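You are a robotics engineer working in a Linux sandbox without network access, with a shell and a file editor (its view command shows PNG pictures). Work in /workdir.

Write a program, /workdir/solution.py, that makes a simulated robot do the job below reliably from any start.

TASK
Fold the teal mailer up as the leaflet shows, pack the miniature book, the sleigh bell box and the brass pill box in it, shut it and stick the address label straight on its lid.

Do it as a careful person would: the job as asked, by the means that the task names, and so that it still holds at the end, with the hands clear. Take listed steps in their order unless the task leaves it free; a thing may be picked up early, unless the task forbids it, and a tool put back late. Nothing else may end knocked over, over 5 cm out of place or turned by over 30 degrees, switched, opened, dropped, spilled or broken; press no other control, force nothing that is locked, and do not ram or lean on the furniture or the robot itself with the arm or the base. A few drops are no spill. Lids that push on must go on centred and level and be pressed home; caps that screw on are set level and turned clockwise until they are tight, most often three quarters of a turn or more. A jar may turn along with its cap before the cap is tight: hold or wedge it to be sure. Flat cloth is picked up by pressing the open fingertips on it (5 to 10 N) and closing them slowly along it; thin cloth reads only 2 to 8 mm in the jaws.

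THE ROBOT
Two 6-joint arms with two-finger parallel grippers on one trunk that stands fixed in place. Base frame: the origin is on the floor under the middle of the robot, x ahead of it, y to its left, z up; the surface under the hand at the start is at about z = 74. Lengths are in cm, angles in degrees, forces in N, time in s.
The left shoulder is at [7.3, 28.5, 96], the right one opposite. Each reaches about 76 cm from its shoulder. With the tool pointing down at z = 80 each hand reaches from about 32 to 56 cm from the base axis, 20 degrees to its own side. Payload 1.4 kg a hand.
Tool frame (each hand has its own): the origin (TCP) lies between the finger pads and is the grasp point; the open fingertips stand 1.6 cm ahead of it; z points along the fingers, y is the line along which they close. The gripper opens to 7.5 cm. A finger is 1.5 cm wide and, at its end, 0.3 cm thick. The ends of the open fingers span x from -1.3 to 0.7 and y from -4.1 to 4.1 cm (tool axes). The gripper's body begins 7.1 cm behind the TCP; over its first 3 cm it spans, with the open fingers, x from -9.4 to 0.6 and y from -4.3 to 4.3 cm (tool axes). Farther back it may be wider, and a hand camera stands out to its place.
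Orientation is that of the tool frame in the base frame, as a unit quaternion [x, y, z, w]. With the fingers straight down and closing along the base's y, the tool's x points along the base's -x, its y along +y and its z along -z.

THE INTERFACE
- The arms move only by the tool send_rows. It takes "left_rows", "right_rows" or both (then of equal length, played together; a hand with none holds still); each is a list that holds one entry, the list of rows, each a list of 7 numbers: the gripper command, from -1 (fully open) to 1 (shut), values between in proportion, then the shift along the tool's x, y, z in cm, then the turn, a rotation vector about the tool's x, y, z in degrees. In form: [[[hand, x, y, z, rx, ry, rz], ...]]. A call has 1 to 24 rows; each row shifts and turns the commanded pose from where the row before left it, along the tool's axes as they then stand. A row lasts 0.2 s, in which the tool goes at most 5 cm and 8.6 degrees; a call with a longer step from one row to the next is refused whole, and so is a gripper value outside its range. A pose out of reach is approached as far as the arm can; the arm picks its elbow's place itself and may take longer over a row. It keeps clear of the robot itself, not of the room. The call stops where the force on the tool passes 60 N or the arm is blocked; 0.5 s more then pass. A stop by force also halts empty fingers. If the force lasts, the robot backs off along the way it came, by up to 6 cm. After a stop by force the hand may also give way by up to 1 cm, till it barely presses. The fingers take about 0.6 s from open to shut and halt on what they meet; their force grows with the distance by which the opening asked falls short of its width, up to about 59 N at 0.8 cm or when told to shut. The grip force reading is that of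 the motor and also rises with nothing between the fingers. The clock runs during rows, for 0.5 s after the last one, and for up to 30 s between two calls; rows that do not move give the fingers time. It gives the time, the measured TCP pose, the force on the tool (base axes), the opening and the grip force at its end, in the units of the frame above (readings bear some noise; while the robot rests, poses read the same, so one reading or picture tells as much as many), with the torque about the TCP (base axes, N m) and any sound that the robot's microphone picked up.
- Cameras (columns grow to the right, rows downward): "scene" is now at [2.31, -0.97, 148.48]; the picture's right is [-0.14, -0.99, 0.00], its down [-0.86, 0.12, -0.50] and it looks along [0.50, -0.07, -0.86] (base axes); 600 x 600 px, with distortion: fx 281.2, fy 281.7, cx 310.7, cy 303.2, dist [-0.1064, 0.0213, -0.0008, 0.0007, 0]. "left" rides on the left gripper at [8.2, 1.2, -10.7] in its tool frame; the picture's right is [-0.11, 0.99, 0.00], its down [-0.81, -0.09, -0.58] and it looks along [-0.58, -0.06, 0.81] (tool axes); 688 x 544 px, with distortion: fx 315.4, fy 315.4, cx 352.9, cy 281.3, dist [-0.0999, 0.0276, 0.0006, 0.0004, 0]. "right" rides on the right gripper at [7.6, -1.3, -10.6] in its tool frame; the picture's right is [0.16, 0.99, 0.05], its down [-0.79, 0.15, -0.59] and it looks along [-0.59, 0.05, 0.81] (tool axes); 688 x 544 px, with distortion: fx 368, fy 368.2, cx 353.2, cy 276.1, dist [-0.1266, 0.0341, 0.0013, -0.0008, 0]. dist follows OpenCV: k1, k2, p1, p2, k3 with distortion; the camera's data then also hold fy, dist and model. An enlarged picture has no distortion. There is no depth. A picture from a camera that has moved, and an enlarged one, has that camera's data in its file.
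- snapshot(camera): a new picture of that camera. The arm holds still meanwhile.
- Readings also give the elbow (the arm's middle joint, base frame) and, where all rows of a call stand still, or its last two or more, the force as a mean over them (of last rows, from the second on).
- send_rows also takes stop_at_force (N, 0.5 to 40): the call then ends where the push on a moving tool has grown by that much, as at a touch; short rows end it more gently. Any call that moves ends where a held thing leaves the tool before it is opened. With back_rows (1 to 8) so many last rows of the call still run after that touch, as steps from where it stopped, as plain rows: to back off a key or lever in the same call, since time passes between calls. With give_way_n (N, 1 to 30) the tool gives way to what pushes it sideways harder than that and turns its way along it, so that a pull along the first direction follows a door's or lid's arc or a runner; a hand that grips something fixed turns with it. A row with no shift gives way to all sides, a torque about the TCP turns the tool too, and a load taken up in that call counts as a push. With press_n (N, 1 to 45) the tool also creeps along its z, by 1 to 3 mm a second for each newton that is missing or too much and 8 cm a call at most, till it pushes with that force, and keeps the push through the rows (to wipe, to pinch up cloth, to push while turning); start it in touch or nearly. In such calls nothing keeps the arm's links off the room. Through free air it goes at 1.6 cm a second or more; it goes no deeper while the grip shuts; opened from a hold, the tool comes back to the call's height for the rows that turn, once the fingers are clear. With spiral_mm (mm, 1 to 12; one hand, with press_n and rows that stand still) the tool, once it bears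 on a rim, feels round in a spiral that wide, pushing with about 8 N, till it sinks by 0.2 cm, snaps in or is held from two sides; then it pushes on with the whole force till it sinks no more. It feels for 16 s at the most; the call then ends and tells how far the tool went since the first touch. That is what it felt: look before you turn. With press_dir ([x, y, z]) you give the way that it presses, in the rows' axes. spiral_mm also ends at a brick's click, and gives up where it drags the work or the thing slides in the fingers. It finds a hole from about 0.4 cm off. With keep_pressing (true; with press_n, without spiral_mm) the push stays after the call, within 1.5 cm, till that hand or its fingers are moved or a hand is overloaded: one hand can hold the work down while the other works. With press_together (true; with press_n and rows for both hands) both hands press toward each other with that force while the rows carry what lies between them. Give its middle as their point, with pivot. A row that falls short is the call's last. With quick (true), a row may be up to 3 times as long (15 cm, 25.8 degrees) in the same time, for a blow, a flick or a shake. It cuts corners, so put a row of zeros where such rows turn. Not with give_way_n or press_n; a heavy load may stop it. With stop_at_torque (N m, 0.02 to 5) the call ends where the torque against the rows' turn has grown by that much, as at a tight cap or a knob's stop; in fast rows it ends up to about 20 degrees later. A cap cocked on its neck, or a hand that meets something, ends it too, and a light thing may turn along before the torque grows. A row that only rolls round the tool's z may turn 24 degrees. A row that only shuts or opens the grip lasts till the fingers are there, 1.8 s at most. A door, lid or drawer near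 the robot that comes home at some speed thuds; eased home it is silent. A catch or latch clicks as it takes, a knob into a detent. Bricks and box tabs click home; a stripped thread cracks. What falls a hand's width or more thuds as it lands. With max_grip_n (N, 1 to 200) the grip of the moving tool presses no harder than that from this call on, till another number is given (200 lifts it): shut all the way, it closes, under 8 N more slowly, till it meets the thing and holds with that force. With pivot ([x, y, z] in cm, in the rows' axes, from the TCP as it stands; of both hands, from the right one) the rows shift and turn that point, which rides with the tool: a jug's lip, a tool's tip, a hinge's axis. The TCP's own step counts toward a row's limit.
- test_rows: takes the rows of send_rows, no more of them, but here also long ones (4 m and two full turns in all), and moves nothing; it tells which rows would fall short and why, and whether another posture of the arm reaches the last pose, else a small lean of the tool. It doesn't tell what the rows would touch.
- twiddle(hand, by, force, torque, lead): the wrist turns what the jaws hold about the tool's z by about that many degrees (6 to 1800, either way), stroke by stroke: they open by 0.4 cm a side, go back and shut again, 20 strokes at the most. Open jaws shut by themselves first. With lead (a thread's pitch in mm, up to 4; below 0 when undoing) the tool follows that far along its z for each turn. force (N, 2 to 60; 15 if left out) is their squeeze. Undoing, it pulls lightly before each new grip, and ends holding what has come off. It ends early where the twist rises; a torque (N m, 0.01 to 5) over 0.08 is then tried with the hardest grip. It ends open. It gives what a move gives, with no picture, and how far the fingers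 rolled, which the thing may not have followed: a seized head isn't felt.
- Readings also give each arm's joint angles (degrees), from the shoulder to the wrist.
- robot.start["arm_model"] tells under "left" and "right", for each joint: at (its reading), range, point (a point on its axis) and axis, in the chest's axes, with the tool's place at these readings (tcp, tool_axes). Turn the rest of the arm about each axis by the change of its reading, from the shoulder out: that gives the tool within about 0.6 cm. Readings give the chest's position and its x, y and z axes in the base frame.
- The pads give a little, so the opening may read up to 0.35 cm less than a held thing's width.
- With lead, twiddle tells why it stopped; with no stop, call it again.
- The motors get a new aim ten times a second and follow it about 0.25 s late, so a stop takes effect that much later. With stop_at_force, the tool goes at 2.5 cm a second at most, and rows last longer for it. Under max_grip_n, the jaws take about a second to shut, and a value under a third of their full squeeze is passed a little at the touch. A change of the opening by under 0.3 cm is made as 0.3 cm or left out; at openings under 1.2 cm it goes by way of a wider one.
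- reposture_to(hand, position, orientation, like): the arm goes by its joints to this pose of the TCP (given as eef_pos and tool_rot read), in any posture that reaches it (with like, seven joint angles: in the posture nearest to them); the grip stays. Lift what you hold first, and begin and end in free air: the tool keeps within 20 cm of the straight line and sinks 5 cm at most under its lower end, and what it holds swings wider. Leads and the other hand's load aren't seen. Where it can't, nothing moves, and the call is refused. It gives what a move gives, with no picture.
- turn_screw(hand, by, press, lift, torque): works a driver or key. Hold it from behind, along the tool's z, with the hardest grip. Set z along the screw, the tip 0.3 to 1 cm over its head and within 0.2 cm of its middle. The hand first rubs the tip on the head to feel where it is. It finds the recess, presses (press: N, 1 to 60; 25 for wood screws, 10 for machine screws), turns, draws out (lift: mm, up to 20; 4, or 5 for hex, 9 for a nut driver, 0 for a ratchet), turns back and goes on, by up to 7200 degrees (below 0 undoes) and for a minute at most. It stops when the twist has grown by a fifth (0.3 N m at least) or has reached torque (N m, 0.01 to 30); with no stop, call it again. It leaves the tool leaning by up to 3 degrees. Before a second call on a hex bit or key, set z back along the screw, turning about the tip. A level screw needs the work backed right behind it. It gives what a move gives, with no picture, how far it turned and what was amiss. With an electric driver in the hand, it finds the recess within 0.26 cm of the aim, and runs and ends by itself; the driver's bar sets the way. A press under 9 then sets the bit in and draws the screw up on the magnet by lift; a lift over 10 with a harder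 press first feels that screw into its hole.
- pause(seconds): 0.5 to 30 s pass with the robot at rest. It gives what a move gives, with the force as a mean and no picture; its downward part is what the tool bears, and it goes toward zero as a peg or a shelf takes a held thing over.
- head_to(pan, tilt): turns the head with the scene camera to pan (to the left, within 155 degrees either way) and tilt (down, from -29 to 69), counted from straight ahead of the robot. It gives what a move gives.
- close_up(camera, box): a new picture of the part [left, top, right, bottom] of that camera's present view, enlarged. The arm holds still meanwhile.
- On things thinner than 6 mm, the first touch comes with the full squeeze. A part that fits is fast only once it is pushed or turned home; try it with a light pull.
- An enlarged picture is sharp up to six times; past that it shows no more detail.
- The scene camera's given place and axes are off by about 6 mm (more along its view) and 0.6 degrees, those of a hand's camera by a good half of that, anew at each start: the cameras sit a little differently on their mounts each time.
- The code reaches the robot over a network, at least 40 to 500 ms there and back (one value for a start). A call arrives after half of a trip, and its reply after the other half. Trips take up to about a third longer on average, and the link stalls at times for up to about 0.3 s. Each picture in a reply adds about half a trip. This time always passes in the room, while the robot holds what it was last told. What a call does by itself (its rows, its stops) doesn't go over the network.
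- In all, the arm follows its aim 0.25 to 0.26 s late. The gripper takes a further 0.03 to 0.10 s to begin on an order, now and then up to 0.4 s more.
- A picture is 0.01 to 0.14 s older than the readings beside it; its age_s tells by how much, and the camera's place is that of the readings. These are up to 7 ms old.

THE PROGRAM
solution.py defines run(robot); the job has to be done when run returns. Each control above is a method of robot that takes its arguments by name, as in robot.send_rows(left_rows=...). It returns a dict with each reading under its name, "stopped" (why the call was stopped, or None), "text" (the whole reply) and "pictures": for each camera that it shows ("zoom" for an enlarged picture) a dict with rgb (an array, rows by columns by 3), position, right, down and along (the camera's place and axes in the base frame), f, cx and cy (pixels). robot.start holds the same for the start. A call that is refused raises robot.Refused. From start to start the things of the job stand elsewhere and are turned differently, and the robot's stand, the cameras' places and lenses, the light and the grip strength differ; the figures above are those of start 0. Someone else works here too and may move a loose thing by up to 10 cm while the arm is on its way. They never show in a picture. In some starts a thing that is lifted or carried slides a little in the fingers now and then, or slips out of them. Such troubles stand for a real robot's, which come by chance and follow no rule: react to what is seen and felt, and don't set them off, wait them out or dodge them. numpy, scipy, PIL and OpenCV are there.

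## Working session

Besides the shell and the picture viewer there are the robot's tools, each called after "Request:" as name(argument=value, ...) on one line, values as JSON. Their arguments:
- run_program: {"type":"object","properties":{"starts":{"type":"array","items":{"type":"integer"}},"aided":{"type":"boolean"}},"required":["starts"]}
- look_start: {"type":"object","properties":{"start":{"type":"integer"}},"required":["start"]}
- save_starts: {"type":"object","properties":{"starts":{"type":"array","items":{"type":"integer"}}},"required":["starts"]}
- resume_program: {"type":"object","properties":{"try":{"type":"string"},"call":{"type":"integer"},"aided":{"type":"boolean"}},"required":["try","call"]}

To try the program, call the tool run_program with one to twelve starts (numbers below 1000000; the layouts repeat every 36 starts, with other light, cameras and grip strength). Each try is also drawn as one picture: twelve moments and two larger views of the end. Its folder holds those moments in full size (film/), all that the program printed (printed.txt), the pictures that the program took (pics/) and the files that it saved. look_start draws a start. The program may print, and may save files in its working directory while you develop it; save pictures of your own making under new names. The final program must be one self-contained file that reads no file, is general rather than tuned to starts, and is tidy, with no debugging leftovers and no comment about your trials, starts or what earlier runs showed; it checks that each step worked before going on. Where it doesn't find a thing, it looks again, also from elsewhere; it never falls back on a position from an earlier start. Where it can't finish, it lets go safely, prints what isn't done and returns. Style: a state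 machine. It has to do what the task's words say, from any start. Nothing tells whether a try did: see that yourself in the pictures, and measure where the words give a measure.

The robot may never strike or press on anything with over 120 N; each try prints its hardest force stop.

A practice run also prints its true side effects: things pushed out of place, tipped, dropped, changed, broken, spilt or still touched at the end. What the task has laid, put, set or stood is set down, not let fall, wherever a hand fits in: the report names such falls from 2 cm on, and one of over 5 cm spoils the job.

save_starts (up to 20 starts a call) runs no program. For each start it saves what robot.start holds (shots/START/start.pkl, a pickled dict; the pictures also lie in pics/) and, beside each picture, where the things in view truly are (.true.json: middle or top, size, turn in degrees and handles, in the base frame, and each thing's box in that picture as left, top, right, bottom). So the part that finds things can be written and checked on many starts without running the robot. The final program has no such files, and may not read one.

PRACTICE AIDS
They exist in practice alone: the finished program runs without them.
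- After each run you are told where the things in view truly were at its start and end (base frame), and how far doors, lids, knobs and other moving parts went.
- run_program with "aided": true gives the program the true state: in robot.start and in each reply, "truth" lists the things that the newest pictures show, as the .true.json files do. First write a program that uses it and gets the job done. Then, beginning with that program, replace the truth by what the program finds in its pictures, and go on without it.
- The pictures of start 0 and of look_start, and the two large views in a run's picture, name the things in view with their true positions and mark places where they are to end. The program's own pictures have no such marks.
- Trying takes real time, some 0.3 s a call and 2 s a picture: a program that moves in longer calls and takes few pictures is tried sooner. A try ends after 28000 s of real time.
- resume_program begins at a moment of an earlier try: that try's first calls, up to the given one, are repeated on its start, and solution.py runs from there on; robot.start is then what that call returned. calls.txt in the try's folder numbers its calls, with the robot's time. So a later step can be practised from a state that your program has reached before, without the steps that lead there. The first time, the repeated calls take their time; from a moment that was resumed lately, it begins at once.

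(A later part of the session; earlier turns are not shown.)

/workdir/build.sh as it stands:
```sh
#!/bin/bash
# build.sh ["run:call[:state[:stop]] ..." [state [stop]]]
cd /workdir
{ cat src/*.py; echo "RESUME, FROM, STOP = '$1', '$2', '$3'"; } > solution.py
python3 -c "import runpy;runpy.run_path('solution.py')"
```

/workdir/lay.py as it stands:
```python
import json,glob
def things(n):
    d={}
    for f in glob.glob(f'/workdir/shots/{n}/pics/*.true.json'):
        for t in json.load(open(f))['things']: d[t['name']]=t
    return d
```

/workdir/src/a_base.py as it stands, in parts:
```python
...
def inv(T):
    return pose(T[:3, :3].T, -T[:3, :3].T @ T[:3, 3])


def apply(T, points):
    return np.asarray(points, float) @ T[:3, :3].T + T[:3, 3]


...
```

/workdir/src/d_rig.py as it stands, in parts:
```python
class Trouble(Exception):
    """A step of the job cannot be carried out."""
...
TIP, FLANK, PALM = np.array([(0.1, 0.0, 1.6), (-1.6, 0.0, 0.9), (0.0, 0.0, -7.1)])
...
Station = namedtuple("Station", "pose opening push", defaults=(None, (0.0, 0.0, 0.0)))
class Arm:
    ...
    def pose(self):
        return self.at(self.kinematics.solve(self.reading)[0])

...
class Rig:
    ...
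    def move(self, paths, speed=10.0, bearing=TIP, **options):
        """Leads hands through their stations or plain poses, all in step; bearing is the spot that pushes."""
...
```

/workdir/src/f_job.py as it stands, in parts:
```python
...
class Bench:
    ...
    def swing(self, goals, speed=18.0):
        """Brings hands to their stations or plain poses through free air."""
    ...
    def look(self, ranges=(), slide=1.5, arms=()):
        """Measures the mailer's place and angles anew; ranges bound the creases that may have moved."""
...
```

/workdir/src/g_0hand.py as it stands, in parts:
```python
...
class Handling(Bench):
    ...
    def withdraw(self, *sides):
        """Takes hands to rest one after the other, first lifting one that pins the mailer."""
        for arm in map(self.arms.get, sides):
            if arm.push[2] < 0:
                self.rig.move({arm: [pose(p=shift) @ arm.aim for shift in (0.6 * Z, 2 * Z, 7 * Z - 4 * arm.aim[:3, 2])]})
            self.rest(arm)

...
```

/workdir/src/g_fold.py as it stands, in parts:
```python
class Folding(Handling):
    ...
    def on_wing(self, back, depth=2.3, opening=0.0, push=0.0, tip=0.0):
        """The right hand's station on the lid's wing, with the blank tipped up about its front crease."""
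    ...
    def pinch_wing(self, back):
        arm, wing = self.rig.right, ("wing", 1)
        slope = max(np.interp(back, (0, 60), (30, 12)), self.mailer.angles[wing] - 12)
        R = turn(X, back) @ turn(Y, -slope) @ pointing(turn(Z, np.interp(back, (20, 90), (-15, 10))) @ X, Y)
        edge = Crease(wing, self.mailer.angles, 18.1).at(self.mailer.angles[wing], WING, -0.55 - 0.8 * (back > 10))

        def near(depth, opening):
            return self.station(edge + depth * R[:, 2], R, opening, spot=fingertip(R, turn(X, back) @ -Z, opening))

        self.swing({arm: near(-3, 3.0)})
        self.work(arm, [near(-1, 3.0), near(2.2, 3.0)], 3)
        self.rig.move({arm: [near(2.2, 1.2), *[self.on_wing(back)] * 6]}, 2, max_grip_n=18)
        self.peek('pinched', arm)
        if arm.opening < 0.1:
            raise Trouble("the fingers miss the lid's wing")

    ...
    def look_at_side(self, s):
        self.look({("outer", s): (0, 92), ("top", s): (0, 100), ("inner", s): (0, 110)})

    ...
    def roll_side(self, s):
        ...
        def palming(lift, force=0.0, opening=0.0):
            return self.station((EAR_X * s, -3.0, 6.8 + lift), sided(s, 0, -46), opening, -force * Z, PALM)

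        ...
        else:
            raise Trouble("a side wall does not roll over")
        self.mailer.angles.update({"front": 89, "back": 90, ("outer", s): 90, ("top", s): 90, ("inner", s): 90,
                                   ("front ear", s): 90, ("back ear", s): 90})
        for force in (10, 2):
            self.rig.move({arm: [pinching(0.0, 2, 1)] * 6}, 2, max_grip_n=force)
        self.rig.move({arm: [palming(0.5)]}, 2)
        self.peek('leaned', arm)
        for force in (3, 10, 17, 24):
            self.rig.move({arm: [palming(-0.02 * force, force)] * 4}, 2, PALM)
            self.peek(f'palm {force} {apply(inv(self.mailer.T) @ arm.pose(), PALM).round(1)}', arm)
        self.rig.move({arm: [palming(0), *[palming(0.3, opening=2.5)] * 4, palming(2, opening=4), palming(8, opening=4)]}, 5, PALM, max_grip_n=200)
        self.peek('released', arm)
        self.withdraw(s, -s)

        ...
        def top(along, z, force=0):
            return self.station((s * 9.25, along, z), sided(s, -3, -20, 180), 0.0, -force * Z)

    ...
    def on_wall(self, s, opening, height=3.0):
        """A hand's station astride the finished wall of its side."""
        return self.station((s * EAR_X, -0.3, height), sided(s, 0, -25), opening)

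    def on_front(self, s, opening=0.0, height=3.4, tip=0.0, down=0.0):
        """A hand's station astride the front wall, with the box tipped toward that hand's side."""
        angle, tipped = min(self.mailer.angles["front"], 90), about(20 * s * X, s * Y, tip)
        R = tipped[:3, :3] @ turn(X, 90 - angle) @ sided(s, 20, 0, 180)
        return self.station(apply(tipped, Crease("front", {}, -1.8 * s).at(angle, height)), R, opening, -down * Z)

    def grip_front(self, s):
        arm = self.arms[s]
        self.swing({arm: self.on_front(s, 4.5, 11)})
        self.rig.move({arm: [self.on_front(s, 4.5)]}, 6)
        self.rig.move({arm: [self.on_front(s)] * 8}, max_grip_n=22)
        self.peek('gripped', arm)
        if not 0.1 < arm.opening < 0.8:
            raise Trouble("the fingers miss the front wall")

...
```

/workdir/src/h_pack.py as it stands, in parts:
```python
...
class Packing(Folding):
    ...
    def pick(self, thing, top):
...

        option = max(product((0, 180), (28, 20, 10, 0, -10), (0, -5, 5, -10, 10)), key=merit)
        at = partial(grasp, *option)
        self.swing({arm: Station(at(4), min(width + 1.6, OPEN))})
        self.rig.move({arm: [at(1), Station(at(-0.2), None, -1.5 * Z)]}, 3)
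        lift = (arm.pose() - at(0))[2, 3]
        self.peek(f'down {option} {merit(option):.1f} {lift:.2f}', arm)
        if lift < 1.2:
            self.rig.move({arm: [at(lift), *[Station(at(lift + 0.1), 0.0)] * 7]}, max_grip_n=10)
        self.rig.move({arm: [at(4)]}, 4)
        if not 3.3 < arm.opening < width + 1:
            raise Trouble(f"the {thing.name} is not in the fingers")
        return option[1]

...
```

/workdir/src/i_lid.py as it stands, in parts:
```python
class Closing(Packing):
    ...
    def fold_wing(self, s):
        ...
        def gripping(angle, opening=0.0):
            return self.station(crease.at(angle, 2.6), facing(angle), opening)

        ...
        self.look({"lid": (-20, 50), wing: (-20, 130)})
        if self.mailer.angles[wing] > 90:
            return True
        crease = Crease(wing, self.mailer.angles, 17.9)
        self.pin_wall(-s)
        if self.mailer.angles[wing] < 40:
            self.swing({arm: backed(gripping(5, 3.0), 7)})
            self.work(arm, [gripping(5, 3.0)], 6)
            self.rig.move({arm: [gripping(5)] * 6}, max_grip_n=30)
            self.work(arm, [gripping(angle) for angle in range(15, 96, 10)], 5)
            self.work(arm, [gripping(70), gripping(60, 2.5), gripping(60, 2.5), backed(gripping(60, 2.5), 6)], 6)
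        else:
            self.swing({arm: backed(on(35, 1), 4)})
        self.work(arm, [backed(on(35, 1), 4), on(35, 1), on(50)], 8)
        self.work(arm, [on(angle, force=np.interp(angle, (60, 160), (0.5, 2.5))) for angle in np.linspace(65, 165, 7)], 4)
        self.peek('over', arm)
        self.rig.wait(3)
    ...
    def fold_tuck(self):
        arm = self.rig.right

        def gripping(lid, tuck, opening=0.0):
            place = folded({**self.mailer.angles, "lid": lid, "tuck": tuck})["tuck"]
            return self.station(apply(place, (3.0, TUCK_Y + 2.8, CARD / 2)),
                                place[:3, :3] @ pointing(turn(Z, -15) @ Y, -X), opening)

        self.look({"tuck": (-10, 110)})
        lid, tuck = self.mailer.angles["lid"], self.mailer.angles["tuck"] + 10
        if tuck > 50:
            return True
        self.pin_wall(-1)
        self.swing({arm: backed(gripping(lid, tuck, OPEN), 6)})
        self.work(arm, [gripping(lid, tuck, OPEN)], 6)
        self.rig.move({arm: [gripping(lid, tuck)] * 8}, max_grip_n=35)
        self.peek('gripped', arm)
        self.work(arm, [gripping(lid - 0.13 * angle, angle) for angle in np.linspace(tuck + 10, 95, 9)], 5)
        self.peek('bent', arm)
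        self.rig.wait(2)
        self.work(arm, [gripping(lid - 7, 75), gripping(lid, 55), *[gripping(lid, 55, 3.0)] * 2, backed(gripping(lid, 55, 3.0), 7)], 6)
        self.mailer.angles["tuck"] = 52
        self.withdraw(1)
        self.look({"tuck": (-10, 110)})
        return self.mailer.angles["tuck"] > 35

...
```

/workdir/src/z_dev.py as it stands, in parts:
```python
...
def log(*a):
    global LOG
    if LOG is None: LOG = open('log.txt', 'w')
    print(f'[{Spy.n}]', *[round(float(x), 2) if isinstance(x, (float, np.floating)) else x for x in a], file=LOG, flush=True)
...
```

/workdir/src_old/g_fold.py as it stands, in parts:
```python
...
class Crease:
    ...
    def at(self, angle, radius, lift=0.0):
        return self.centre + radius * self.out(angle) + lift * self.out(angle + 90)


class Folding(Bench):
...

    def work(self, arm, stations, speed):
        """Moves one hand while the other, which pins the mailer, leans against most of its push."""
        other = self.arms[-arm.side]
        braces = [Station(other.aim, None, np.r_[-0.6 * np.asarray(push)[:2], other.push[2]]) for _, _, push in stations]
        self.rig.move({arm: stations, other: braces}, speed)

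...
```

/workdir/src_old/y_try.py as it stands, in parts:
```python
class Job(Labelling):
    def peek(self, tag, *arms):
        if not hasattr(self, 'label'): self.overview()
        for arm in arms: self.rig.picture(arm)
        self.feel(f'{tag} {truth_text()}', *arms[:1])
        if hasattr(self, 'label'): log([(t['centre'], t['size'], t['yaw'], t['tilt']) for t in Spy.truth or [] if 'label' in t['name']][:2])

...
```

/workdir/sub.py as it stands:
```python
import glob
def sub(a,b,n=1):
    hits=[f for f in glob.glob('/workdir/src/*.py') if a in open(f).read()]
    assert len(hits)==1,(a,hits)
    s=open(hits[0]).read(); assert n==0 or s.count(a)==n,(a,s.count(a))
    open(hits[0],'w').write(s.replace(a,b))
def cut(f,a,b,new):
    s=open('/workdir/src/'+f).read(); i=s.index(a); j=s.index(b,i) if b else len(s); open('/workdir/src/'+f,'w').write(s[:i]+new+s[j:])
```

```bash
cd /workdir && cat src/j_label.py src/k_main.py src/y_try.py src/z_dev.py; cat ls_ ly lx
```

```text
ON_LID = pose(p=(0, -0.1, HIGH + CARD))


class Labelling(Closing):
    """Peels the label off its feeder by a front corner, lays it on the lid and presses it down."""

    corner, pinch, nip = 3.3, np.eye(3), (-1.9, 0.5)

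    def on_label(self, frame, y, z, opening=0.0, push=(0, 0, 0)):
        """The left hand's station with its lower fingertip in line with the label's corner."""
        spot = fingertip(self.pinch, -Z - Y, opening)
        return Station(frame @ tip_at((self.corner, y, z), self.pinch, spot), opening, frame[:3, :3] @ push)

    def peeled(self, angle):
        """The frame of the label's pinched side once it is bent up by an angle."""
        side = np.sign(self.corner)
        return self.label @ about(side * LABEL_X / 3 * X, -side * Y, angle)

    def plan_pinch(self, places):
        """Chooses how to pinch the label, and the first of the box's places at which the arm can lay it so."""
        arm, obstacles = self.rig.left, Boxes(self.fixtures.values())

        def merit(option):
            k, side, bend, skew = option
            self.corner, self.pinch = 3.3 * side, turn(X, -bend) @ pointing(turn(Z, skew) @ -Y, side * X)
            stations = [self.on_label(self.label, -5, 1, OPEN), self.on_label(self.label, -2, 8),
                        self.on_label(self.peeled(30), -2, 1),
                        self.on_label(places[k] @ ON_LID, 0.5, 8), self.on_label(places[k] @ ON_LID, -4, 1)]
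            room = min(1.6, *(arm.room(station.pose, obstacles) for station in stations))
            return room - 0.15 * k - 0.02 * bend - 0.02 * abs(skew)

        best = max(product(range(len(places)), (1, -1), (50, 60, 70, 77), (0, -15, 15, -30, 30)), key=merit)
        log('pinch', best, merit(best) + 1)
        merit(best)
        return places[best[0]]

    def face_label(self):
        """Turns the shut box, if need be, so that the left arm can bring the label onto it."""
        self.look()
        if not self.find_label(self.rig.picture()):
            self.turn_head(*((15, 58), (0, 62))[self.attempt % 2])
            return False
        others = [self.best_place(pose(turn(Z, yaw), (42, 6, self.table)), []) for yaw in (-90, -103, -116, -129)]
        place = self.plan_pinch([self.mailer.T, *others])
        if place is self.mailer.T:
            return True
        self.drag(place, [[(s * 10.5, 0, 5, 90 - 90 * s) for s in (-1, 1)]], squeeze=7)
        return apart(self.mailer.T, place)[1] < 6

    def scoop_label(self):
        """Bends the label's overhanging strip up with the lower finger and shuts the fingers on it."""
        arm, at = self.rig.left, partial(self.on_label, self.label)
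        sine, cosine = np.abs(self.pinch[1:, 1])
        depth, hinge = min(1.5, OPEN * cosine - 0.6), np.array([-LABEL_Y / 3, 0])
        under = [hinge + polar(2 * LABEL_Y / 3, 180 - angle) + (depth * cosine / sine + 0.45, -depth) for angle in (0, 15, 25, 36)]
        nip = hinge + 0.46 * np.array([-cosine, sine])
        self.swing({arm: at(-5.2, 2.5, OPEN)})
        self.rig.move({arm: [at(y, z, OPEN) for y, z in [(-5.2, -depth), *under]]}, 3)
        self.peek('scooped', arm)
        self.rig.move({arm: [*[at(*nip + (-0.1, 0.05), 1.5)] * 3, *[at(*nip, 0, 1.5 * self.pinch[:, 2])] * 5]}, 2, max_grip_n=200)

    def peel_label(self):
        arm = self.rig.left
        if not self.find_label(self.rig.picture()):
            return False
        obstacles = self.obstacles(arm)
        views = [arm.within_reach(tip_at(self.label[:3, 3] + [1, 2, 6], turn(Z, heading) @ hand((-11, 4))), TIP, 6, 50)
                 for heading in (-70, -40, -100, 0, 90)]
        self.swing({arm: Station(max(views, key=lambda T: min(arm.room(T, obstacles), 3)), OPEN)})
        self.rig.wait()
        before = self.rig.picture(arm)
        label, _ = match_label(before, self.label, 3, 0.2, range(-6, 7, 2))
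        label, match = match_label(before, label, 0.5, 0.07, np.arange(-1.5, 1.6, 0.5))
        log('label', label[:3, 3], rotvec(label)[2], match)
        if match < 0.25:
            raise Trouble("the label does not show in the hand's camera")
        self.label, at = label, partial(self.on_label, label)
        self.plan_pinch([self.mailer.T])
        self.scoop_label()
        self.nip = y, z = apply(inv(label) @ arm.pose(), TIP)[1:]
        log('nip', y, z, arm.opening)
        for angle, force in ((6, 2), (12, 3), (18, 4), (24, 5), (30, 6), (30, 8)):
            self.rig.move({arm: [self.on_label(self.peeled(angle), y, z, 0, force * Z)] * 2}, 2)
            log('peel', angle, apply(inv(label) @ arm.pose(), TIP), arm.opening, arm.pushing())
            if force > 3 and arm.pushing()[2] < 0.45 * force:
                break
        else:
            raise Trouble("the label does not come off its feeder")
        self.rig.move({arm: [self.on_label(self.peeled(angle), y, z + 3), at(y - 0.5, 9)]}, 5)
        spots = apply(label, block((-4, -2, 0, 2, 4), (0, 2, 4), (0,)))
        was, now = (np.median(sample(view.rgb, view.project(spots)[None])) for view in (before, self.rig.picture(arm)))
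        log('peeled', was, now, true_of('address label'), true_of('feeder'))
        if now > 0.7 * was:
            raise Trouble("the label is still on its feeder")
        return True

    def lay_label(self):
        """Sets the hanging label's far edge on the lid, lowers the rest and draws the fingers off its corner."""
        arm, (y, z) = self.rig.left, self.nip
        self.look()
        at = partial(self.on_label, self.mailer.T @ ON_LID)

        def sloped(angle, lift=0.0):
            back, up = polar(4 * LABEL_Y / 3, angle)
            return at(y + 4 * LABEL_Y / 3 - back, z + up + lift)

        slope = math.degrees(math.acos(abs(self.pinch[2, 1])))
        self.rig.move({arm: [sloped(slope, 5)]}, 10)
        self.rig.move({arm: [sloped(slope, 1)]}, 5)
        self.rig.move({arm: [sloped(angle) for angle in np.linspace(slope, 0, 6)]}, 2)
        self.peek('laid', arm)
        log(true_of('address label'))
        self.hold_label()
        self.peek('held', self.rig.right)
        log(true_of('address label'))
        self.rig.move({arm: [at(y, z, 2.0)] * 4 + [at(y - 3.5, z + 1, 3.0), at(y - 6, z + 3, 3.0)]}, 2)
        self.peek('off', arm)
        log(true_of('address label'))
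        self.rig.move({self.rig.right: [pose(p=shift) @ self.rig.right.aim for shift in (0.6 * Z, 2 * Z, 5 * Z - 10 * Y)]})
        self.withdraw(1, -1)
        return self.label_on_lid() is not None

    def hold_label(self):
        """Presses the label's middle onto the lid with the right hand, leaning clear of the left."""
        arm = self.rig.right
        obstacles, spot = self.obstacles(arm), apply(self.mailer.T @ ON_LID, (max(self.corner, 0), 2.6, 0))
        options = [tip_at(spot, hand((back, -out), heading)) for back, out, heading in product((0, -12, 12), (25, 40), (0, -45, 45, -90, 90))]
        T = max(options, key=lambda T: min(4, *(arm.room(pose(p=lift * Z) @ T, obstacles) for lift in (0, 3))))
        log('hold', arm.room(T, obstacles), T[:3, 2], T[:3, 0])
        self.swing({arm: backed(raised(Station(T, 0.0), 3), 6)})
        self.rig.move({arm: [raised(Station(T), 2), Station(T), *[Station(pose(p=-0.3 * Z) @ T, None, -7 * Z)] * 3]}, 4)

    def label_on_lid(self):
        """The label's pose on the lid as the head sees it, or None."""
        self.look(slide=3)
        picture = self.overview()
        label, match = match_sketch(picture, teal_of(picture)[..., 1] < 0.15, [(1.0, LABEL)], self.mailer.T @ ON_LID,
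                                    3.5, 0.1, range(-12, 13))
        log('on lid', apply(inv(self.mailer.T), label[:3, 3]), rotvec(inv(self.mailer.T) @ label)[2], match, true_of('address label'))
        return label if match > 0.35 else None

    def press_label(self):
        arm, label = self.rig.right, self.label_on_lid()
        if label is None:
            return False
        stations = []
        for spot in apply(label, block((-3.3, 0, 3.3), (3.1, 0, -3.1), (0,))):
            up, down = (tip_at(spot + lift * Z, hand((-15, -10))) for lift in (1.5, -0.3))
            stations += [Station(up, 0.0), *[Station(down, 0.0, -4 * Z)] * 3, Station(up, 0.0)]
        self.swing({arm: raised(stations[0], 4)})
        self.rig.move({arm: stations + [raised(stations[-1], 4)]}, 4)
        self.withdraw(1)
        label = self.label_on_lid()
        return label is not None and apart(self.mailer.T, label)[1] < 6 and self.is_shut()


# A state's action, which tells whether its check passed, and the state to go back to if not (None: itself).
State = namedtuple("State", "action fallback", defaults=(None,))
ATTEMPTS = 4


class Job(Labelling):
    """The state machine: each state that passes its check leads to the next one."""

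    def states(self):
        return {
            "find the blank": State(self.find_blank),
            "survey the table": State(self.survey),
            "calibrate the left arm": State(partial(self.calibrate, -1)),
            "calibrate the right arm": State(partial(self.calibrate, 1)),
            "lay the blank ready": State(self.place_blank),
            "lift the lid's wing": State(self.lift_wing, "lay the blank ready"),
            "crease the front wall": State(self.crease_front, "lay the blank ready"),
            "raise the front wall": State(self.raise_front, "lay the blank ready"),
            "raise the back wall": State(self.raise_back, "lay the blank ready"),
            "make room for the right ears": State(partial(self.slide_box, (-7, 7), flipped(ROOM_FOR_EARS))),
            "fold the right ears in": State(partial(self.fold_ears, 1), "make room for the right ears"),
            "make room for the left ears": State(partial(self.slide_box, (-7, 7), ROOM_FOR_EARS)),
            "fold the left ears in": State(partial(self.fold_ears, -1), "make room for the left ears"),
            "make room for the right side": State(partial(self.slide_box, (-3, 10), ROOM_FOR_FLAP)),
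            "bend the right side up": State(partial(self.raise_flap, 1), "make room for the right side"),
            "roll the right side over": State(self.first_side, "make room for the right side"),
            "make room for the left side": State(partial(self.slide_box, (-10, 3), flipped(ROOM_FOR_FLAP))),
            "bend the left side up": State(partial(self.raise_flap, -1), "make room for the left side"),
            "roll the left side over": State(self.second_side, "make room for the left side"),
            "make room for packing": State(partial(self.slide_box, (-7, 4), ROOM_FOR_PACKING + ROOM_FOR_LID)),
            "pack the pill box": State(partial(self.pack, PILL_BOX, 0)),
            "pack the sleigh bell box": State(partial(self.pack, BELL_BOX, -1)),
            "pack the book": State(partial(self.pack, BOOK, 1)),
            "make room for the lid": State(partial(self.slide_box, (-8, 5), ROOM_FOR_LID)),
            "fold the right wing": State(partial(self.fold_wing, 1)),
            "fold the left wing": State(partial(self.fold_wing, -1)),
            "fold the tuck flap": State(self.fold_tuck),
            "lower the lid": State(self.lower_lid),
            "shut the lid": State(self.close_lid),
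            "turn the box to the label": State(self.face_label),
            "peel the label": State(self.peel_label),
            "lay the label on the lid": State(self.lay_label, "peel the label"),
            "press the label down straight": State(self.press_label),
        }

    def let_go(self):
        """Sets down what a hand carries, frees both hands and takes them to rest."""
        for arm in sorted(self.arms.values(), key=lambda arm: -arm.push[2]):
            T, opening = arm.pose(), min(arm.opening + 1.5, OPEN) if 0.02 < arm.opening - arm.grip else None
            if arm.grip == 0 and arm.opening > 3:
                T = pose(p=(self.table + 0.8 - apply(T, TIP)[2]) * Z) @ T
                with suppress(Trouble):
                    self.rig.move({arm: [T]}, 3, stop_at_force=12)
                T = arm.pose()
            with suppress(Trouble):
                if T[2, 3] < self.table + 24:
                    self.rig.move({arm: [T, *[Station(T, opening)] * 3, pose(p=2 * Z - 6 * T[:3, 2]) @ T]}, 4, max_grip_n=200)
            for _ in range(2):
                with suppress(Trouble, self.rig.robot.Refused):
                    self.rest(arm)
                    break
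                with suppress(Trouble):
                    self.rig.move({arm: [pose(p=2 * Z - 8 * arm.side * Y) @ arm.pose()]}, 5, stop_at_force=15)

    def run(self, name=None, stop=None):
        states = self.states()
        names, failures = list(states), dict.fromkeys(states, 0)
        name = name or names[0]
        while name and name != stop:
            self.attempt = failures[name]
            log('STATE', name, self.attempt or '')
            try:
                passed = states[name].action()
            except (Trouble, self.rig.robot.Refused) as trouble:
                log('TROUBLE', [f'{f.name}:{f.lineno}' for f in traceback.extract_tb(trouble.__traceback__)][1:], trouble)
                print(f"Trouble trying to {name}: {trouble}")
                self.let_go()
                passed = False
            failures[name] += not passed
            if failures[name] >= ATTEMPTS:
                self.let_go()
                print("Not done: " + ", ".join(names[names.index(name):][:1]))
                return
            name = [*names, None][names.index(name) + 1] if passed else states[name].fallback or name
            self.checkpoint(name)


def _peek(self, tag, *arms):
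    self.overview()
    if PEEK: [self.rig.picture(arm) for arm in arms]
    self.feel(f'{tag} {truth_text()}', *arms[:1])
def _feel(self, tag, *arms):
    log(tag, *[x for a in arms for x in ('|', apply(inv(self.mailer.T) @ a.pose(), TIP).round(1), (self.mailer.T[:3, :3].T @ a.pushing()).round(1), a.opening)])
def _checkpoint(self, name):
    self.rig.wait(); pickle.dump((name, plain(self)), open(f'ck{Spy.n:03d}.pkl', 'wb'))
def true_of(name): return [(*t['centre'], t['yaw'], t['tilt']) for t in Spy.truth or [] if name in t['name']][-1:]
Job.peek, Job.feel, Job.checkpoint, PEEK = _peek, _feel, _checkpoint, False


import pickle, traceback, time, glob
np.set_printoptions(precision=2, suppress=True, linewidth=220)
LOG = None
def log(*a):
    global LOG
    if LOG is None: LOG = open('log.txt', 'w')
    print(f'[{Spy.n}]', *[round(float(x), 2) if isinstance(x, (float, np.floating)) else x for x in a], file=LOG, flush=True)
SHORT = {'front wall': 'front', 'back wall': 'back', 'lid': 'lid', 'tuck flap': 'tuck'}
for _w, _s in (('left', -1), ('right', 1)):
    SHORT.update({f'{_w} outer wall': ('outer', _s), f'{_w} wall top': ('top', _s), f'{_w} inner wall': ('inner', _s), f'{_w} front ear': ('front ear', _s), f'{_w} back ear': ('back ear', _s), f'{_w} lid wing': ('wing', _s)})
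def nm(n): return n if isinstance(n, str) else {'outer': 'O', 'top': 'T', 'inner': 'I', 'front ear': 'FE', 'back ear': 'BE', 'wing': 'W'}[n[0]] + 'l r'[n[1] + 1]
def fmt(a, least=.9): return ' '.join(f'{nm(n)}={a[n]:.0f}' for n in NAMES if n in a and abs(a[n]) > least)
def truth_text():
    a, m = parse(Spy.truth)
    return fmt({k: v for k, v in a.items() if abs(v - 90) > (25 if 'ear' in k[0] else 6 if k[0] in ('top', 'inner') else 4) or k in ('lid', 'tuck') or k[0] == 'wing'}, 2.5) + (f" @{m['centre'][0]},{m['centre'][1]},{m['yaw']:.0f}" + f" tilt{m['tilt']}" * (m['tilt'] > 0) if m else '')
def parse(truth):
    a, m = {}, None
    for t in truth or []:
        if t['name'][12:] in SHORT and t['name'].startswith('teal'): a[SHORT[t['name'][12:]]] = t['now']
        if t['name'] == 'teal mailer': m = t
    return a, m
class Spy:
    n = 0; truth = None; still = False
    def __init__(s, robot): s.r = robot; s.start = robot.start; s.Refused = robot.Refused
    def __getattr__(s, name):
        def f(**k):
            r = getattr(s.r, name)(**k); Spy.n += 1
            if r['pictures']:
                Spy.truth = (Spy.truth if Spy.still else []) + (r.get('truth') or [])
            Spy.still = bool(r['pictures'])
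            extra = [l for l in r['text'].splitlines() if not l.startswith(('left_', 'right_', 'clock', 'chest', 'head pan', 'stops so far', 'left joints allow', 'right joints allow'))]
            if extra and not r['pictures']: log('TEXT', extra)
            return r
        return f
_pic = Rig.picture
def _picture(self, arm=None, box=None):
    p = _pic(self, arm, box); tag = f'p{Spy.n:03d}_{arm.name[0] if arm else "s"}'
    cv2.imwrite(tag + '.jpg', p.rgb[..., ::-1], [cv2.IMWRITE_JPEG_QUALITY, 97, cv2.IMWRITE_JPEG_SAMPLING_FACTOR, cv2.IMWRITE_JPEG_SAMPLING_FACTOR_444])
    m = JOB.mailer
    pickle.dump(dict(T=p.T, focal=p.focal, centre=p.centre, dist=p.dist, hidden=cv2.imencode('.png', p.hidden)[1], truth=Spy.truth, M=m and (m.T, dict(m.angles)), hands={a.side: (a.pose(), a.opening) for a in self.arms.values()}), open(tag + '.pk', 'wb'))
    return p
Rig.picture = _picture
def plain(o):
    if type(o).__module__ == Arm.__module__ and not isinstance(o, type): return {'__c': type(o).__name__, **{k: plain(v) for k, v in vars(o).items() if k not in ('robot', 'teal', 'arm', 'arms')}}
    return o
def unplain(d):
    if isinstance(d, dict) and '__c' in d:
        o = object.__new__(globals()[d['__c']]); vars(o).update({k: unplain(v) for k, v in d.items() if k != '__c'}); return o
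    return d
def restore(path, robot):
    state, d = pickle.load(open(path, 'rb')); job = unplain(d)
    job.arms = job.rig.arms = {-1: job.rig.left, 1: job.rig.right}; job.rig.robot = robot; vars(job.rig).setdefault('clicks', 0)
    return state, job
def run(robot):
    global JOB
    robot = Spy(robot)
    if robot.start.get('clock', 1) > 0:
        clock = lambda r: float(open(f'/workdir/runs/{r[0]}/calls.txt').readlines()[int(r[1]) - 1].split()[1])
        r = min([(x + '::').split(':') for x in RESUME.split()], key=lambda r: abs(clock(r) - robot.start['clock']))
        state, job = restore(f'/workdir/runs/{r[0]}/ck{int(r[1]):03d}.pkl', robot); Spy.n = int(r[1]); state, stop = r[2].replace('_', ' ') or FROM or state, r[3].replace('_', ' ') or STOP
    else:
        state, stop, job = None, STOP, Job(robot)
    JOB = job
    full = lambda n: n and next(k for k in job.states() if n in k)
    try:
        job.run(full(state), full(stop) or None)
        log('END cpu', time.process_time())
    except Exception:
        log('\n'.join(l for l in traceback.format_exc().splitlines() if l.strip(' ~^'))[-700:])
#!/bin/bash
# ls_ run : retries, troubles and notices of all its starts
cd /workdir; for r in runs/$1_start*; do echo "== $r"; grep -E 'STATE.* [0-9]$|TROUBLE|TEXT|\] way|Error|END' $r/log.txt | grep -v "TEXT \['sound: [a-z ,]*click" | sed -E "s/ +/ /g; s/approached as far as the arm can: //; s/'//g" | cut -c1-${2:-170}; done
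#!/bin/bash
# ly run_start [from [to [width]]] : very compact log
cd /workdir; ./lx $1 ${2:-0} ${3:-9999} ${4:-130} | grep -vE '\] (skim|up |touch|pushed|goal|plan|way|left |right )' 
#!/bin/bash
# lx run_start [from [to [width]]] : compact log by call numbers
cd /workdir; awk -v a=${2:-0} -v b=${3:-9999} '{n=substr($1,2)+0} n>=a && n<=b' runs/$1/log.txt | grep -v ' miss \[' | grep -vE 'LOOK \[[^]]*\] [-0-9.]+  [0-9]|anchor' | sed -E 's/\| true.*@/@/; s/ +/ /g; s/\[ /[/g' | cut -c1-${4:-150}
```

```bash
cd /workdir && cat src/c_model.py | head -70; ./lx 110_start20 296 9999 200 | tail -32; cat all.py dry.py | head -90
```

```text
# The mailer's frame: x to its right, y toward the lid, z up from the table under its floor.
CARD = 0.3
HALF_LONG, HALF_WIDE, HIGH = 9.82, 5.9, 6.31
EAR_X, WING_X, WING, ROLL = 9.49, 8.72, 5.33, 0.67
LID_Y, TUCK_Y = 12.23, 23.66


def mirrored(points, sx=1, sy=1):
    return [(sx * x, sy * y) for x, y in points]


def cut_pattern():
    """Each panel's parent, a point on its crease, the way it extends, and its outline."""
    def across(points):
        return points + mirrored(points, sx=-1)[::-1]

    def along(points):
        return points + mirrored(points, sy=-1)[::-1]

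    top, inner = HALF_LONG + HIGH, HALF_LONG + HIGH + ROLL
    ear = [(EAR_X, 6.3), (14.5, 6.3), (14.9, 6.7), (14.9, 10.4), (12.42, 11.76), (EAR_X, 11.93)]
    wing = [(WING_X, 12.47), (9.55, 12.6), (10.4, 12.97), (11.2, 13.55), (12.1, 14.45), (13.05, 15.7),
            (14.05, 17.27), (14.05, 21.1), (WING_X, 22.95)]
    panels = {
        "floor": (None, (0, 0), Y, across([(HALF_LONG, -HALF_WIDE), (HALF_LONG, HALF_WIDE)])),
        "front": ("floor", (0, -HALF_WIDE), -Y,
                  across([(0.3, -11.1), (0.85, -11.5), (1.05, -12.14), (EAR_X, -12.14), (EAR_X, -HALF_WIDE)])),
        "back": ("floor", (0, HALF_WIDE), Y, across([(EAR_X, HALF_WIDE), (EAR_X, LID_Y)])),
        "lid": ("back", (0, LID_Y), Y, across([(WING_X, LID_Y), (WING_X, TUCK_Y)])),
        "tuck": ("lid", (0, TUCK_Y), Y,
                 across([(8.22, TUCK_Y), (8.22, 26.95), (8.04, 27.87), (7.52, 28.65), (6.74, 29.17), (5.82, 29.35)])),
    }
    for s in (-1, 1):
        panels["outer", s] = ("floor", (s * HALF_LONG, 0), s * X,
                              mirrored(along([(HALF_LONG, HALF_WIDE), (10.4, 6.05), (top, 6.05)]), s))
        panels["top", s] = (("outer", s), (s * top, 0), s * X, mirrored(along([(top, 5.63), (inner, 5.61)]), s))
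        panels["inner", s] = (("top", s), (s * inner, 0), s * X, mirrored(along([(inner, 5.61), (22.8, 5.33)]), s))
        panels["front ear", s] = ("front", (s * EAR_X, 0), s * X, mirrored(ear, s, -1))
        panels["back ear", s] = ("back", (s * EAR_X, 0), s * X, mirrored(ear, s))
        panels["wing", s] = ("lid", (s * WING_X, 0), s * X, mirrored(wing, s))
    return panels


PANELS = cut_pattern()
SLOTS = [mirrored([(8.88, 1.86), (9.36, 1.86), (9.36, 4.33), (8.88, 4.33)], sx, sy)
         for sx in (-1, 1) for sy in (-1, 1)]


def folded(angles):
    """For each panel, the motion that takes it from the flat blank to its folded place."""
    places = {}
    for name, (parent, crease, outward, _) in PANELS.items():
        places[name] = np.eye(4) if parent is None else places[parent] @ about(
            np.array([*crease, CARD / 2]), (outward[1], -outward[0], 0), angles.get(name, 0.0))
    return places


class Picture:
    """A picture with its camera's lens and pose."""

    def __init__(self, data):
        self.rgb = np.asarray(data["rgb"])
        axes = Rotation.from_matrix(np.array([data["right"], data["down"], data["along"]]).T).as_matrix()
        self.T = pose(axes, data["position"])
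        self.focal = np.array([data["f"], data.get("fy", data["f"])])
        self.centre = np.array([data["cx"], data["cy"]])
        self.dist = np.array(data.get("dist", np.zeros(5)), float)
        self.hidden = np.zeros(self.rgb.shape[:2], np.uint8)
[296] STATE roll the right side over 
[297] LOOK [42.7 4.7] -89.6 FEl=94 BEl=90 FEr=94 BEr=94 548/596 @42.9,3.8,-90
[298] LOOK [42.7 4.7] -89.6 front=74 back=69 548/596 back:2/15 @42.9,3.8,-90
[302] pressed 16 front=84 back=76 @42.9,3.8,-90 | [-8.1 -0.1 5.4] [1.5 -0. -15.3] 3.82
[305] tipshift [0.17 -0.19 0.31] [-0.16 0.06 0.09]
[305] LOOK [42.7 4.7] -89.6 front=84 back=77 573/680 back:18/53 @42.9,3.8,-90
[307] pressed 25 back=83 @42.9,3.8,-90 | [-8.3 -0.5 4.6] [2.4 0.4 -24.7] 2.84
[310] tipshift [0.26 -0.26 0.11] [-0.13 0.03 0.07]
[310] LOOK [42.7 4.7] -89.6 front=86 back=84 504/648 back:14/53 @42.9,3.8,-90
[312] pressed 27 back=83 @42.9,3.8,-90 | [-8.4 -0.6 4.4] [2.7 0.5 -26.5] 2.84
[315] tipshift [0.03 -0.3 0.09] [-0.11 0.05 0.08]
[315] LOOK [42.7 4.7] -89.6 front=87 back=84 499/655 back:16/53 @42.9,3.8,-90
[317] pressed 27 back=82 @42.9,3.8,-90 | [-8.2 -0.5 4.6] [2.8 0.7 -26.9] 2.84
[320] tipshift [0.28 -0.22 0.08] [-0.12 0.04 0.07]
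[320] LOOK [42.7 4.7] -89.6 front=87 back=83 509/644 back:13/53 @42.9,3.8,-90
[326] rolling Tr=68 Ir=46 Wr=8 @42.9,3.9,-90 | [8.9 -0.2 5.5] [0.8 -0.6 -1.9] 3.2
[328] 135 Ir=54 @42.9,3.9,-90 | [8.5 -0.3 3.9] [0.9 -0.7 -0.6] 2.95
[330] low Ir=67 @42.9,3.9,-90 | [8.2 -0.4 0.7] [0.9 -0.5 -0.6] 3.6
[332] squeezed Tr=69 Ir=111 @42.9,3.8,-90 | [9.4 -0.4 0.7] [1.1 -0.7 1.4] 0.9
[335] TEXT ['heard: click, click']
[336] leaned Tr=84 Ir=97 @43.1,3.9,-89 | [9.5 1.3 0.9] [-0.6 9.2 -7.2] 0.97
[338] palm 3 [9.5 -4.5 7.3] @43.1,3.9,-89 | [9.5 1.3 0.8] [-1. 12.1 -13.3] 0.94
[340] palm 10 [9.5 -4.5 7.2] @43.1,3.9,-89 | [9.5 1.3 0.7] [-0.7 13.6 -20.3] 0.94
[342] palm 17 [9.6 -4.7 6.8] @43.1,3.9,-89 | [9.6 1. 0.2] [-0.3 14.2 -25.9] 0.97
[344] palm 24 [9.6 -4.8 6.6] @43.1,4.0,-89 | [9.7 0.9 0. ] [0.2 15.6 -32.6] 0.97
[346] released Wr=8 @43.1,4.0,-89 | [9.4 3. 8.3] [0.1 -1.1 1.2] 3.96
[356] LOOK [42.9 4.8] -88.1 Or=90 Tr=10 Ir=108 439/497 Or:0/2 @43.1,4.0,-89
[356] clicks 2
[357] END cpu 6.52
"""all.py layouts [first last] : kinematic run of the whole chain on the true layouts"""
from dry import *
import dry,grid
from lay import things
worst=grid.worst; _c=grid._clear
def clear3(Ts,ops,real=True):
    r=_c(Ts,ops,real)
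    if real:
        for n in HANDS:
            a,t=spheres(n,Ts[n],ops[n])
            for k,b in S.JOB.fixtures.items():
                d=Boxes([b]).gaps(a[:,:3])-a[:,3]
                if d.min()<r.get('fix',(99,))[0]: r['fix']=(d.min(),n[0]+t[d.argmin()]+'/'+k)
    return r
grid._clear=clear3
def world(n):
    T=things(n); M=T['teal mailer']; dz=74-(M['centre'][2]-.15)
    P=lambda t,z=None:pose(turn(Z,t['yaw']),(*t['centre'][:2],t['centre'][2]+dz if z is None else z))
    j,r=setup(*M['centre'][:2],M['yaw']); r.quiet=True
    s=pickle.load(open(f'shots/{n}/start.pkl','rb')); p=Picture(s['pictures']['scene']); z=74-dz
    for h in HANDS: p.hide(Arm(s,h).solids())
    if 'address label' in T: j.label=P(T['address label'])
    else: j.label=pose(p=dz*Z)@match_label(p,pose(p=(42,28,z+7.5)),36,.4,range(-180,1,10))[0]
    j.fixtures['feeder']=j.label,np.vstack([FEEDER,LABEL])
    if 'order tray' in T: t=T['order tray']; j.fixtures['tray']=P(t,74),block(*[(-a/2,a/2) for a in t['size'][:2]],(0,2.4))
    C,m=find_carton(p,pose(p=(64,34,z)))
    if m>.45: j.fixtures['carton']=pose(p=dz*Z)@C,CARTON
    for a in j.arms.values(): a.pushing=lambda a=a:a.push
    j.is_shut=lambda:(j.swing({j.rig.right: j.station((13.5,-2,5),sided(1,45,0,180),OPEN)}),j.withdraw(1))
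    j.find_label=lambda p:True; j.rig.picture=lambda *a,**k:None
    return j,r
def peel(j):
    arm=j.rig.left; at=partial(j.on_label,j.label); j.plan_pinch([j.mailer.T]); j.swing({arm:at(-6,3,4.)})
    j.rig.move({arm:[at(-5,-1.8,4.),at(-3.2,-1.8,4.),at(-2.4,.3,4.),at(-1.8,.35),at(-4,9)]}); j.label_on_lid=lambda:j.mailer.T@ON_LID
W,E,R1,B=grid.W,grid.E,grid.R1,grid.B
AFTER={'crease the':dict(front=22),'raise the front':dict(front=82),"lid's wing":dict(Wr=27),'back wall':dict(W,Wr=5),'right ears':dict(FEr=92,BEr=92),'left ears':dict(E,front=82,back=81),'right side up':dict(Or=40),'left side up':dict(Ol=40),'right side over':R1,'left side over':B,'right wing':dict(Wr=95),'left wing':dict(Wl=95),'tuck':dict(tuck=51),'lower':dict(lid=35)}
if __name__=='__main__':
  for n in eval(sys.argv[1]):
    j,r=world(n); st_=j.states(); out=[]; goals=[]
    for k,(name,state) in enumerate(st_.items()):
        if k<4: continue
        worst.clear(); e=''
        moving=any(w in name for w in('ready','square','room','turn the'))
        if moving or len(sys.argv)<3 or any(w in name for w in sys.argv[2].split(',')):
          try:
            if name=='pack the book': grid.stow(j)
            elif name.startswith('peel'): peel(j)
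            elif not name.startswith('pack'): state.action()
          except Trouble as t:
            e=f'X{[f.lineno for f in traceback.extract_tb(t.__traceback__) if f.name not in("move","follow","swing","work","both")][-1]} '+str(t)[4]+str(t)[str(t).find('['):-1].replace('.','').replace('  ',' ')+' '
            w=dict(worst); j.rest(*j.arms.values()); worst.clear(); worst.update(w)
        e+=' '.join(f'{k}={v[0]:.1f}({v[1] if k!="joint" else v[1][0]}:{v[2]})' for k,v in worst.items() if v[0]<{'joint':0,'card':-.2 if name not in('lower the lid','shut the lid') else -2,'table':.3,'hh':2 if name!='shut the lid' else 1,'chest':2.2,'fix':.3 if 'peel' not in name else -.8}[k])
        if e: out.append(f'   {name[-16:]}: {e}')
        for key,a in AFTER.items():
            if key in name and not moving: j.mailer.angles.update({m:v for m in NAMES for k,v in a.items() if k in (nm(m),nm(m)[:-1])})
        if moving: goals.append(f'({j.mailer.T[0,3]:.0f},{j.mailer.T[1,3]:.0f},{rotvec(j.mailer.T)[2]:.0f})')
    print(n,*goals); print('\n'.join(out),end='\n'*bool(out),flush=True)
"""dry.py state[,state..] [x y yaw] [angles-dict] : kinematic dry run with clearances"""
import sys,pickle,numpy as np,traceback,types
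from scipy.spatial.distance import cdist
S=types.ModuleType('S'); sys.modules['S']=S; exec(compile(open('/workdir/solution.py').read(),'solution.py','exec'),S.__dict__)
from S import *
st=pickle.load(open('/workdir/shots/15/start.pkl','rb'))
KIN={n:Kinematics(st,n) for n in HANDS}
def line(a,b,r,n): return [[*p,r] for p in np.linspace(a,b,n)]
def spheres(name,T,opening):
    out=[];tags=[]
    def add(tag,l): out.extend(l); tags.extend([tag]*len(l))
    for s in (-1,1):
        for d,w,t in ((.15,1.0,.25),(.8,1.6,.3),(1.6,2.2,.4),(2.3,2.8,.5),(3,3.4,.65),(4,4.5,1.0),(5,6,1.4),(6,8.5,1.8)):
            add('fing',line((.62-t/2,s*(opening+t)/2,1.6-d),(.62-w+t/2,s*(opening+t)/2,1.6-d),t/2,int(w)+1))
        add('carr',line((-.5,s*(opening/2+1),-6),(-8.3,s*(opening/2+1),-6),1.1,6))
    for y in (-3,-1,1,3): add('body',line((-.7,y,-8.2),(-8.1,y,-8.2),1.3,5))
    add('motor',line((-4.4,0,-11),(-4.4,0,-16.6),3,4))
    cy=1.3 if name=='left' else -1.3
    add('stalk',line((-1,0,-11.5),(7,cy,-13),.9,6)); add('cam',[[8.8,cy,-11.7,1.9]])
    a=np.array(out); a[:,:3]=apply(T,a[:,:3]); out=list(a)
    q,_=KIN[name].solve(T); _,P,A=KIN[name].chain(q)
    add('j5',line(P[4],P[4]-A[4]*4.5,3,3)); add('neck',line(P[3],P[4]-A[4]*4,3,3)); add('fore',line(P[2],P[3],3.5,10)); add('upper',line(P[1]+.4*(P[2]-P[1]),P[2],3.5,6))
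    return np.array(out),np.array(tags)
def clear(Ts,ops,real=True):
    sp={n:spheres(n,Ts[n],ops[n]) for n in HANDS}; (a,ta),(b,tb)=sp['left'],sp['right']
    D=cdist(a[:,:3],b[:,:3])-a[:,3:]-b[:,3]; i,j=np.unravel_index(D.argmin(),D.shape); r={'hh':(D[i,j],ta[i]+'/'+tb[j])}
    c=np.vstack([a,b]); t=np.r_[np.char.add('L',ta),np.char.add('R',tb)]
    d=np.linalg.norm(c[:,:3]-np.clip(c[:,:3],[-12,-42,79],[15,42,84]),axis=1)-c[:,3]; r['chest']=(d.min(),t[d.argmin()])
    nf=np.array([x[1:]!='fing' for x in t])
    r['joint']=min((KIN[n].solve(Ts[n])[1],n[0]+str(KIN[n].solve(Ts[n])[0].round().astype(int))) for n in HANDS)
    if not real: return r
    d=np.where(nf,c[:,2]-c[:,3]-74,99); r['table']=(d.min(),t[d.argmin()])
    best=(99,'')
```

```bash
cd /workdir && cat > e.py <<'EOF'
from sub import sub,cut
sub('''    def work(self, arm, stations, speed):''','''    def shut(self, arm, stations, force, speed=10.0):
        """Shuts a hand along stations with a limited force; gives the opening once the fingers stand still."""
        self.rig.move({arm: stations + stations[-1:] * 4}, speed, max_grip_n=force)
        for _ in range(4):
            before = arm.opening
            self.rig.move({arm: stations[-1:] * 3})
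            log('shut', before, arm.opening)
            if before - arm.opening < 0.06:
                break
        return arm.opening

    def work(self, arm, stations, speed):''')
sub('''        self.rig.move({arm: [near(2.2, 1.2), *[self.on_wing(back)] * 6]}, 2, max_grip_n=18)
        self.peek('pinched', arm)
        if arm.opening < 0.1:''','''        if self.shut(arm, [near(2.2, 1.2), self.on_wing(back)], 18, 2) < 0.1:''')
sub('''        self.rig.move({arm: [self.on_front(s)] * 8}, max_grip_n=22)
        self.peek('gripped', arm)
        if not 0.1 < arm.opening < 0.8:''','''        if not 0.1 < self.shut(arm, [self.on_front(s)], 22) < 0.8:''')
sub('''            self.rig.move({arm: [at(lift), *[Station(at(lift + 0.1), 0.0)] * 7]}, max_grip_n=10)''',
'''            self.shut(arm, [at(lift), Station(at(lift + 0.1), 0.0)], 10)''')
sub('''            self.rig.move({arm: [gripping(5)] * 6}, max_grip_n=30)''','''            if self.shut(arm, [gripping(5)], 30) < 0.1:
                raise Trouble("the fingers miss the lid's wing")''')
sub('''        self.rig.move({arm: [gripping(lid, tuck)] * 8}, max_grip_n=35)
        self.peek('gripped', arm)
''','''        if self.shut(arm, [gripping(lid, tuck)], 35) < 0.1:
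            raise Trouble("the fingers miss the tuck flap")
''')
sub('''        for force in (3, 10, 17, 24):
            self.rig.move({arm: [palming(-0.02 * force, force)] * 4}, 2, PALM)
            self.peek(f'palm {force} {apply(inv(self.mailer.T) @ arm.pose(), PALM).round(1)}', arm)
''','''        for force in (4, 11, 18):
            if self.rig.clicks < 2:
                self.rig.move({arm: [palming(-0.02 * force, force)] * 4}, 2, PALM)
                self.peek(f'palm {force} {apply(inv(self.mailer.T) @ arm.pose(), PALM).round(1)}', arm)
''')
sub("[palming(0), *[palming(0.3, opening=2.5)] * 4,","[palming(0.5), *[palming(0.5, opening=2.5)] * 4,")
sub('''        self.peek('released', arm)
''','')
cut('g_fold.py','''        self.look()
        self.swing({self.arms[s]: top(-0.3, 12)})''','''        log('clicks\'''','''        if self.rig.clicks < 2:
            self.look()
            self.swing({self.arms[s]: top(-0.3, 12)})
            self.rig.move({self.arms[s]: [top(-0.3, 7.4)]})
            self.rig.move({self.arms[s]: [top(-0.3, 6.5, 10)] * 3 + [top(-0.3, 6.1, 22)] * 5}, 2)
            self.rig.move({self.arms[s]: [top(-0.3, 6.7), top(-0.3, 11)]})
            self.withdraw(s)
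            self.look_at_side(s)
''')
cut('g_fold.py','''    def on_wall(self''','''    def on_front(self''','')
EOF
python3 e.py && ./build.sh && sed -n '/^def setup/,/^if __name/p' dry.py | head -30; time python3 all.py "range(36)" 2>&1 | cut -c1-200 | grep -v '^[0-9]* (' | sort | awk -F: '{c[$1]++; l[$1]=$0} END{for(k in c) print c[k], l[k]}' | sort -rn | head -30
```

```text
def setup(x=40,y=0,yaw=-90,angles={}):
    S.log=lambda *a:None; r=Fake(); j=S.JOB=Job(r); j.mailer=Mailer(pose(turn(Z,yaw),(x,y,74))); j.dry=True
    j.mailer.angles.update({n:v for n in NAMES for k,v in angles.items() if k in (nm(n),nm(n)[:-1])})
    r.quiet=True; j.rest(*j.arms.values()); r.quiet=False
    for f in ('peek','look','feel'): setattr(j,f,lambda *a,**k:None)
    return j,r
if __name__=='__main__':
1 Traceback (most recent call last):
1 AttributeError: 'NoneType' object has no attribute 'T'
1   File "solution.py", line 691, in fit_mailer
1   File "solution.py", line 606, in visible_rim
1   File "solution.py", line 1346, in lift_wing
1   File "solution.py", line 1141, in pin
1   File "solution.py", line 1044, in sight
1   File "/workdir/all.py", line 48, in <module>
1     ~~~~~~~~~~^^^^^
1     ~~~~~~~~^^^^^^^^^^^^^^^^^^^^^^^^^^^^^^^^^^^^^^^^^^^^^^^
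1     self.sight(arm)
1     self.pin(self.rig.left, (-5, 17), hand((-25, -28), 75))
1     points, panel, pixels, normals = visible_rim(picture, places, using)
1     eye, panel, cut = picture.T[:3, 3], RIM_PANEL[chosen], RIM_BEYOND[chosen, None] < 0
1     expected, matched, spread = fit_mailer(self.mailer, [picture], 0.0, dict.fromkeys(NAMES[1:], slack),
1     elif not name.startswith('pack'): state.action()
1                       ^^^^^^^^^
1                                 ~~~~~~~~~~^^^^^^^^^^^^^^^^^^^^^^^^^^^^^^^^^^^^^^^^^^^^^^^^^^^^^^^^^^^^^^
1                                      ~~~~~~~~~~~^^^^^^^^^^^^^^^^^^^^^^^^
1                                       ~~~~~~~~~~~~^^
1                                            ^^^^^^^^^^^^^^^^^^^^^^^^^^^^^^^^^^^^^^^^^^^^^
1                                            [(2.0, 5.0)], (*reaches, 0.8, 0.4, 0.2, 0.2))
real	0m5.918s
user	0m5.608s
sys	0m0.127s
```

```bash
cd /workdir && sed -i "s/for f in ('peek','look','feel')/j.shut=lambda arm,st,f,speed=10:(j.rig.move({arm:st},speed),.3)[1]\n    for f in ('peek','look','feel','sight')/" dry.py && timeout 200 python3 all.py "[7]" 2>&1 | tail -8 | cut -c1-200; (python3 all.py "range(36)" > all.txt 2>&1 &)
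```

```text
7 (40,-2,-90) (40,-2,-90) (40,-2,-90) (40,-2,-90) (40,-6,-90) (40,-6,-90) (40,-6,-90) (42,6,-90)
    right side over: card=-0.4(Rcarr/Ir:1582)
   e left side over: card=-0.4(Lcarr/Il:1582)
   shut the lid: hh=0.9(body/carr:1878)
   label on the lid: hh=0.3(j5/fore:2017)
```

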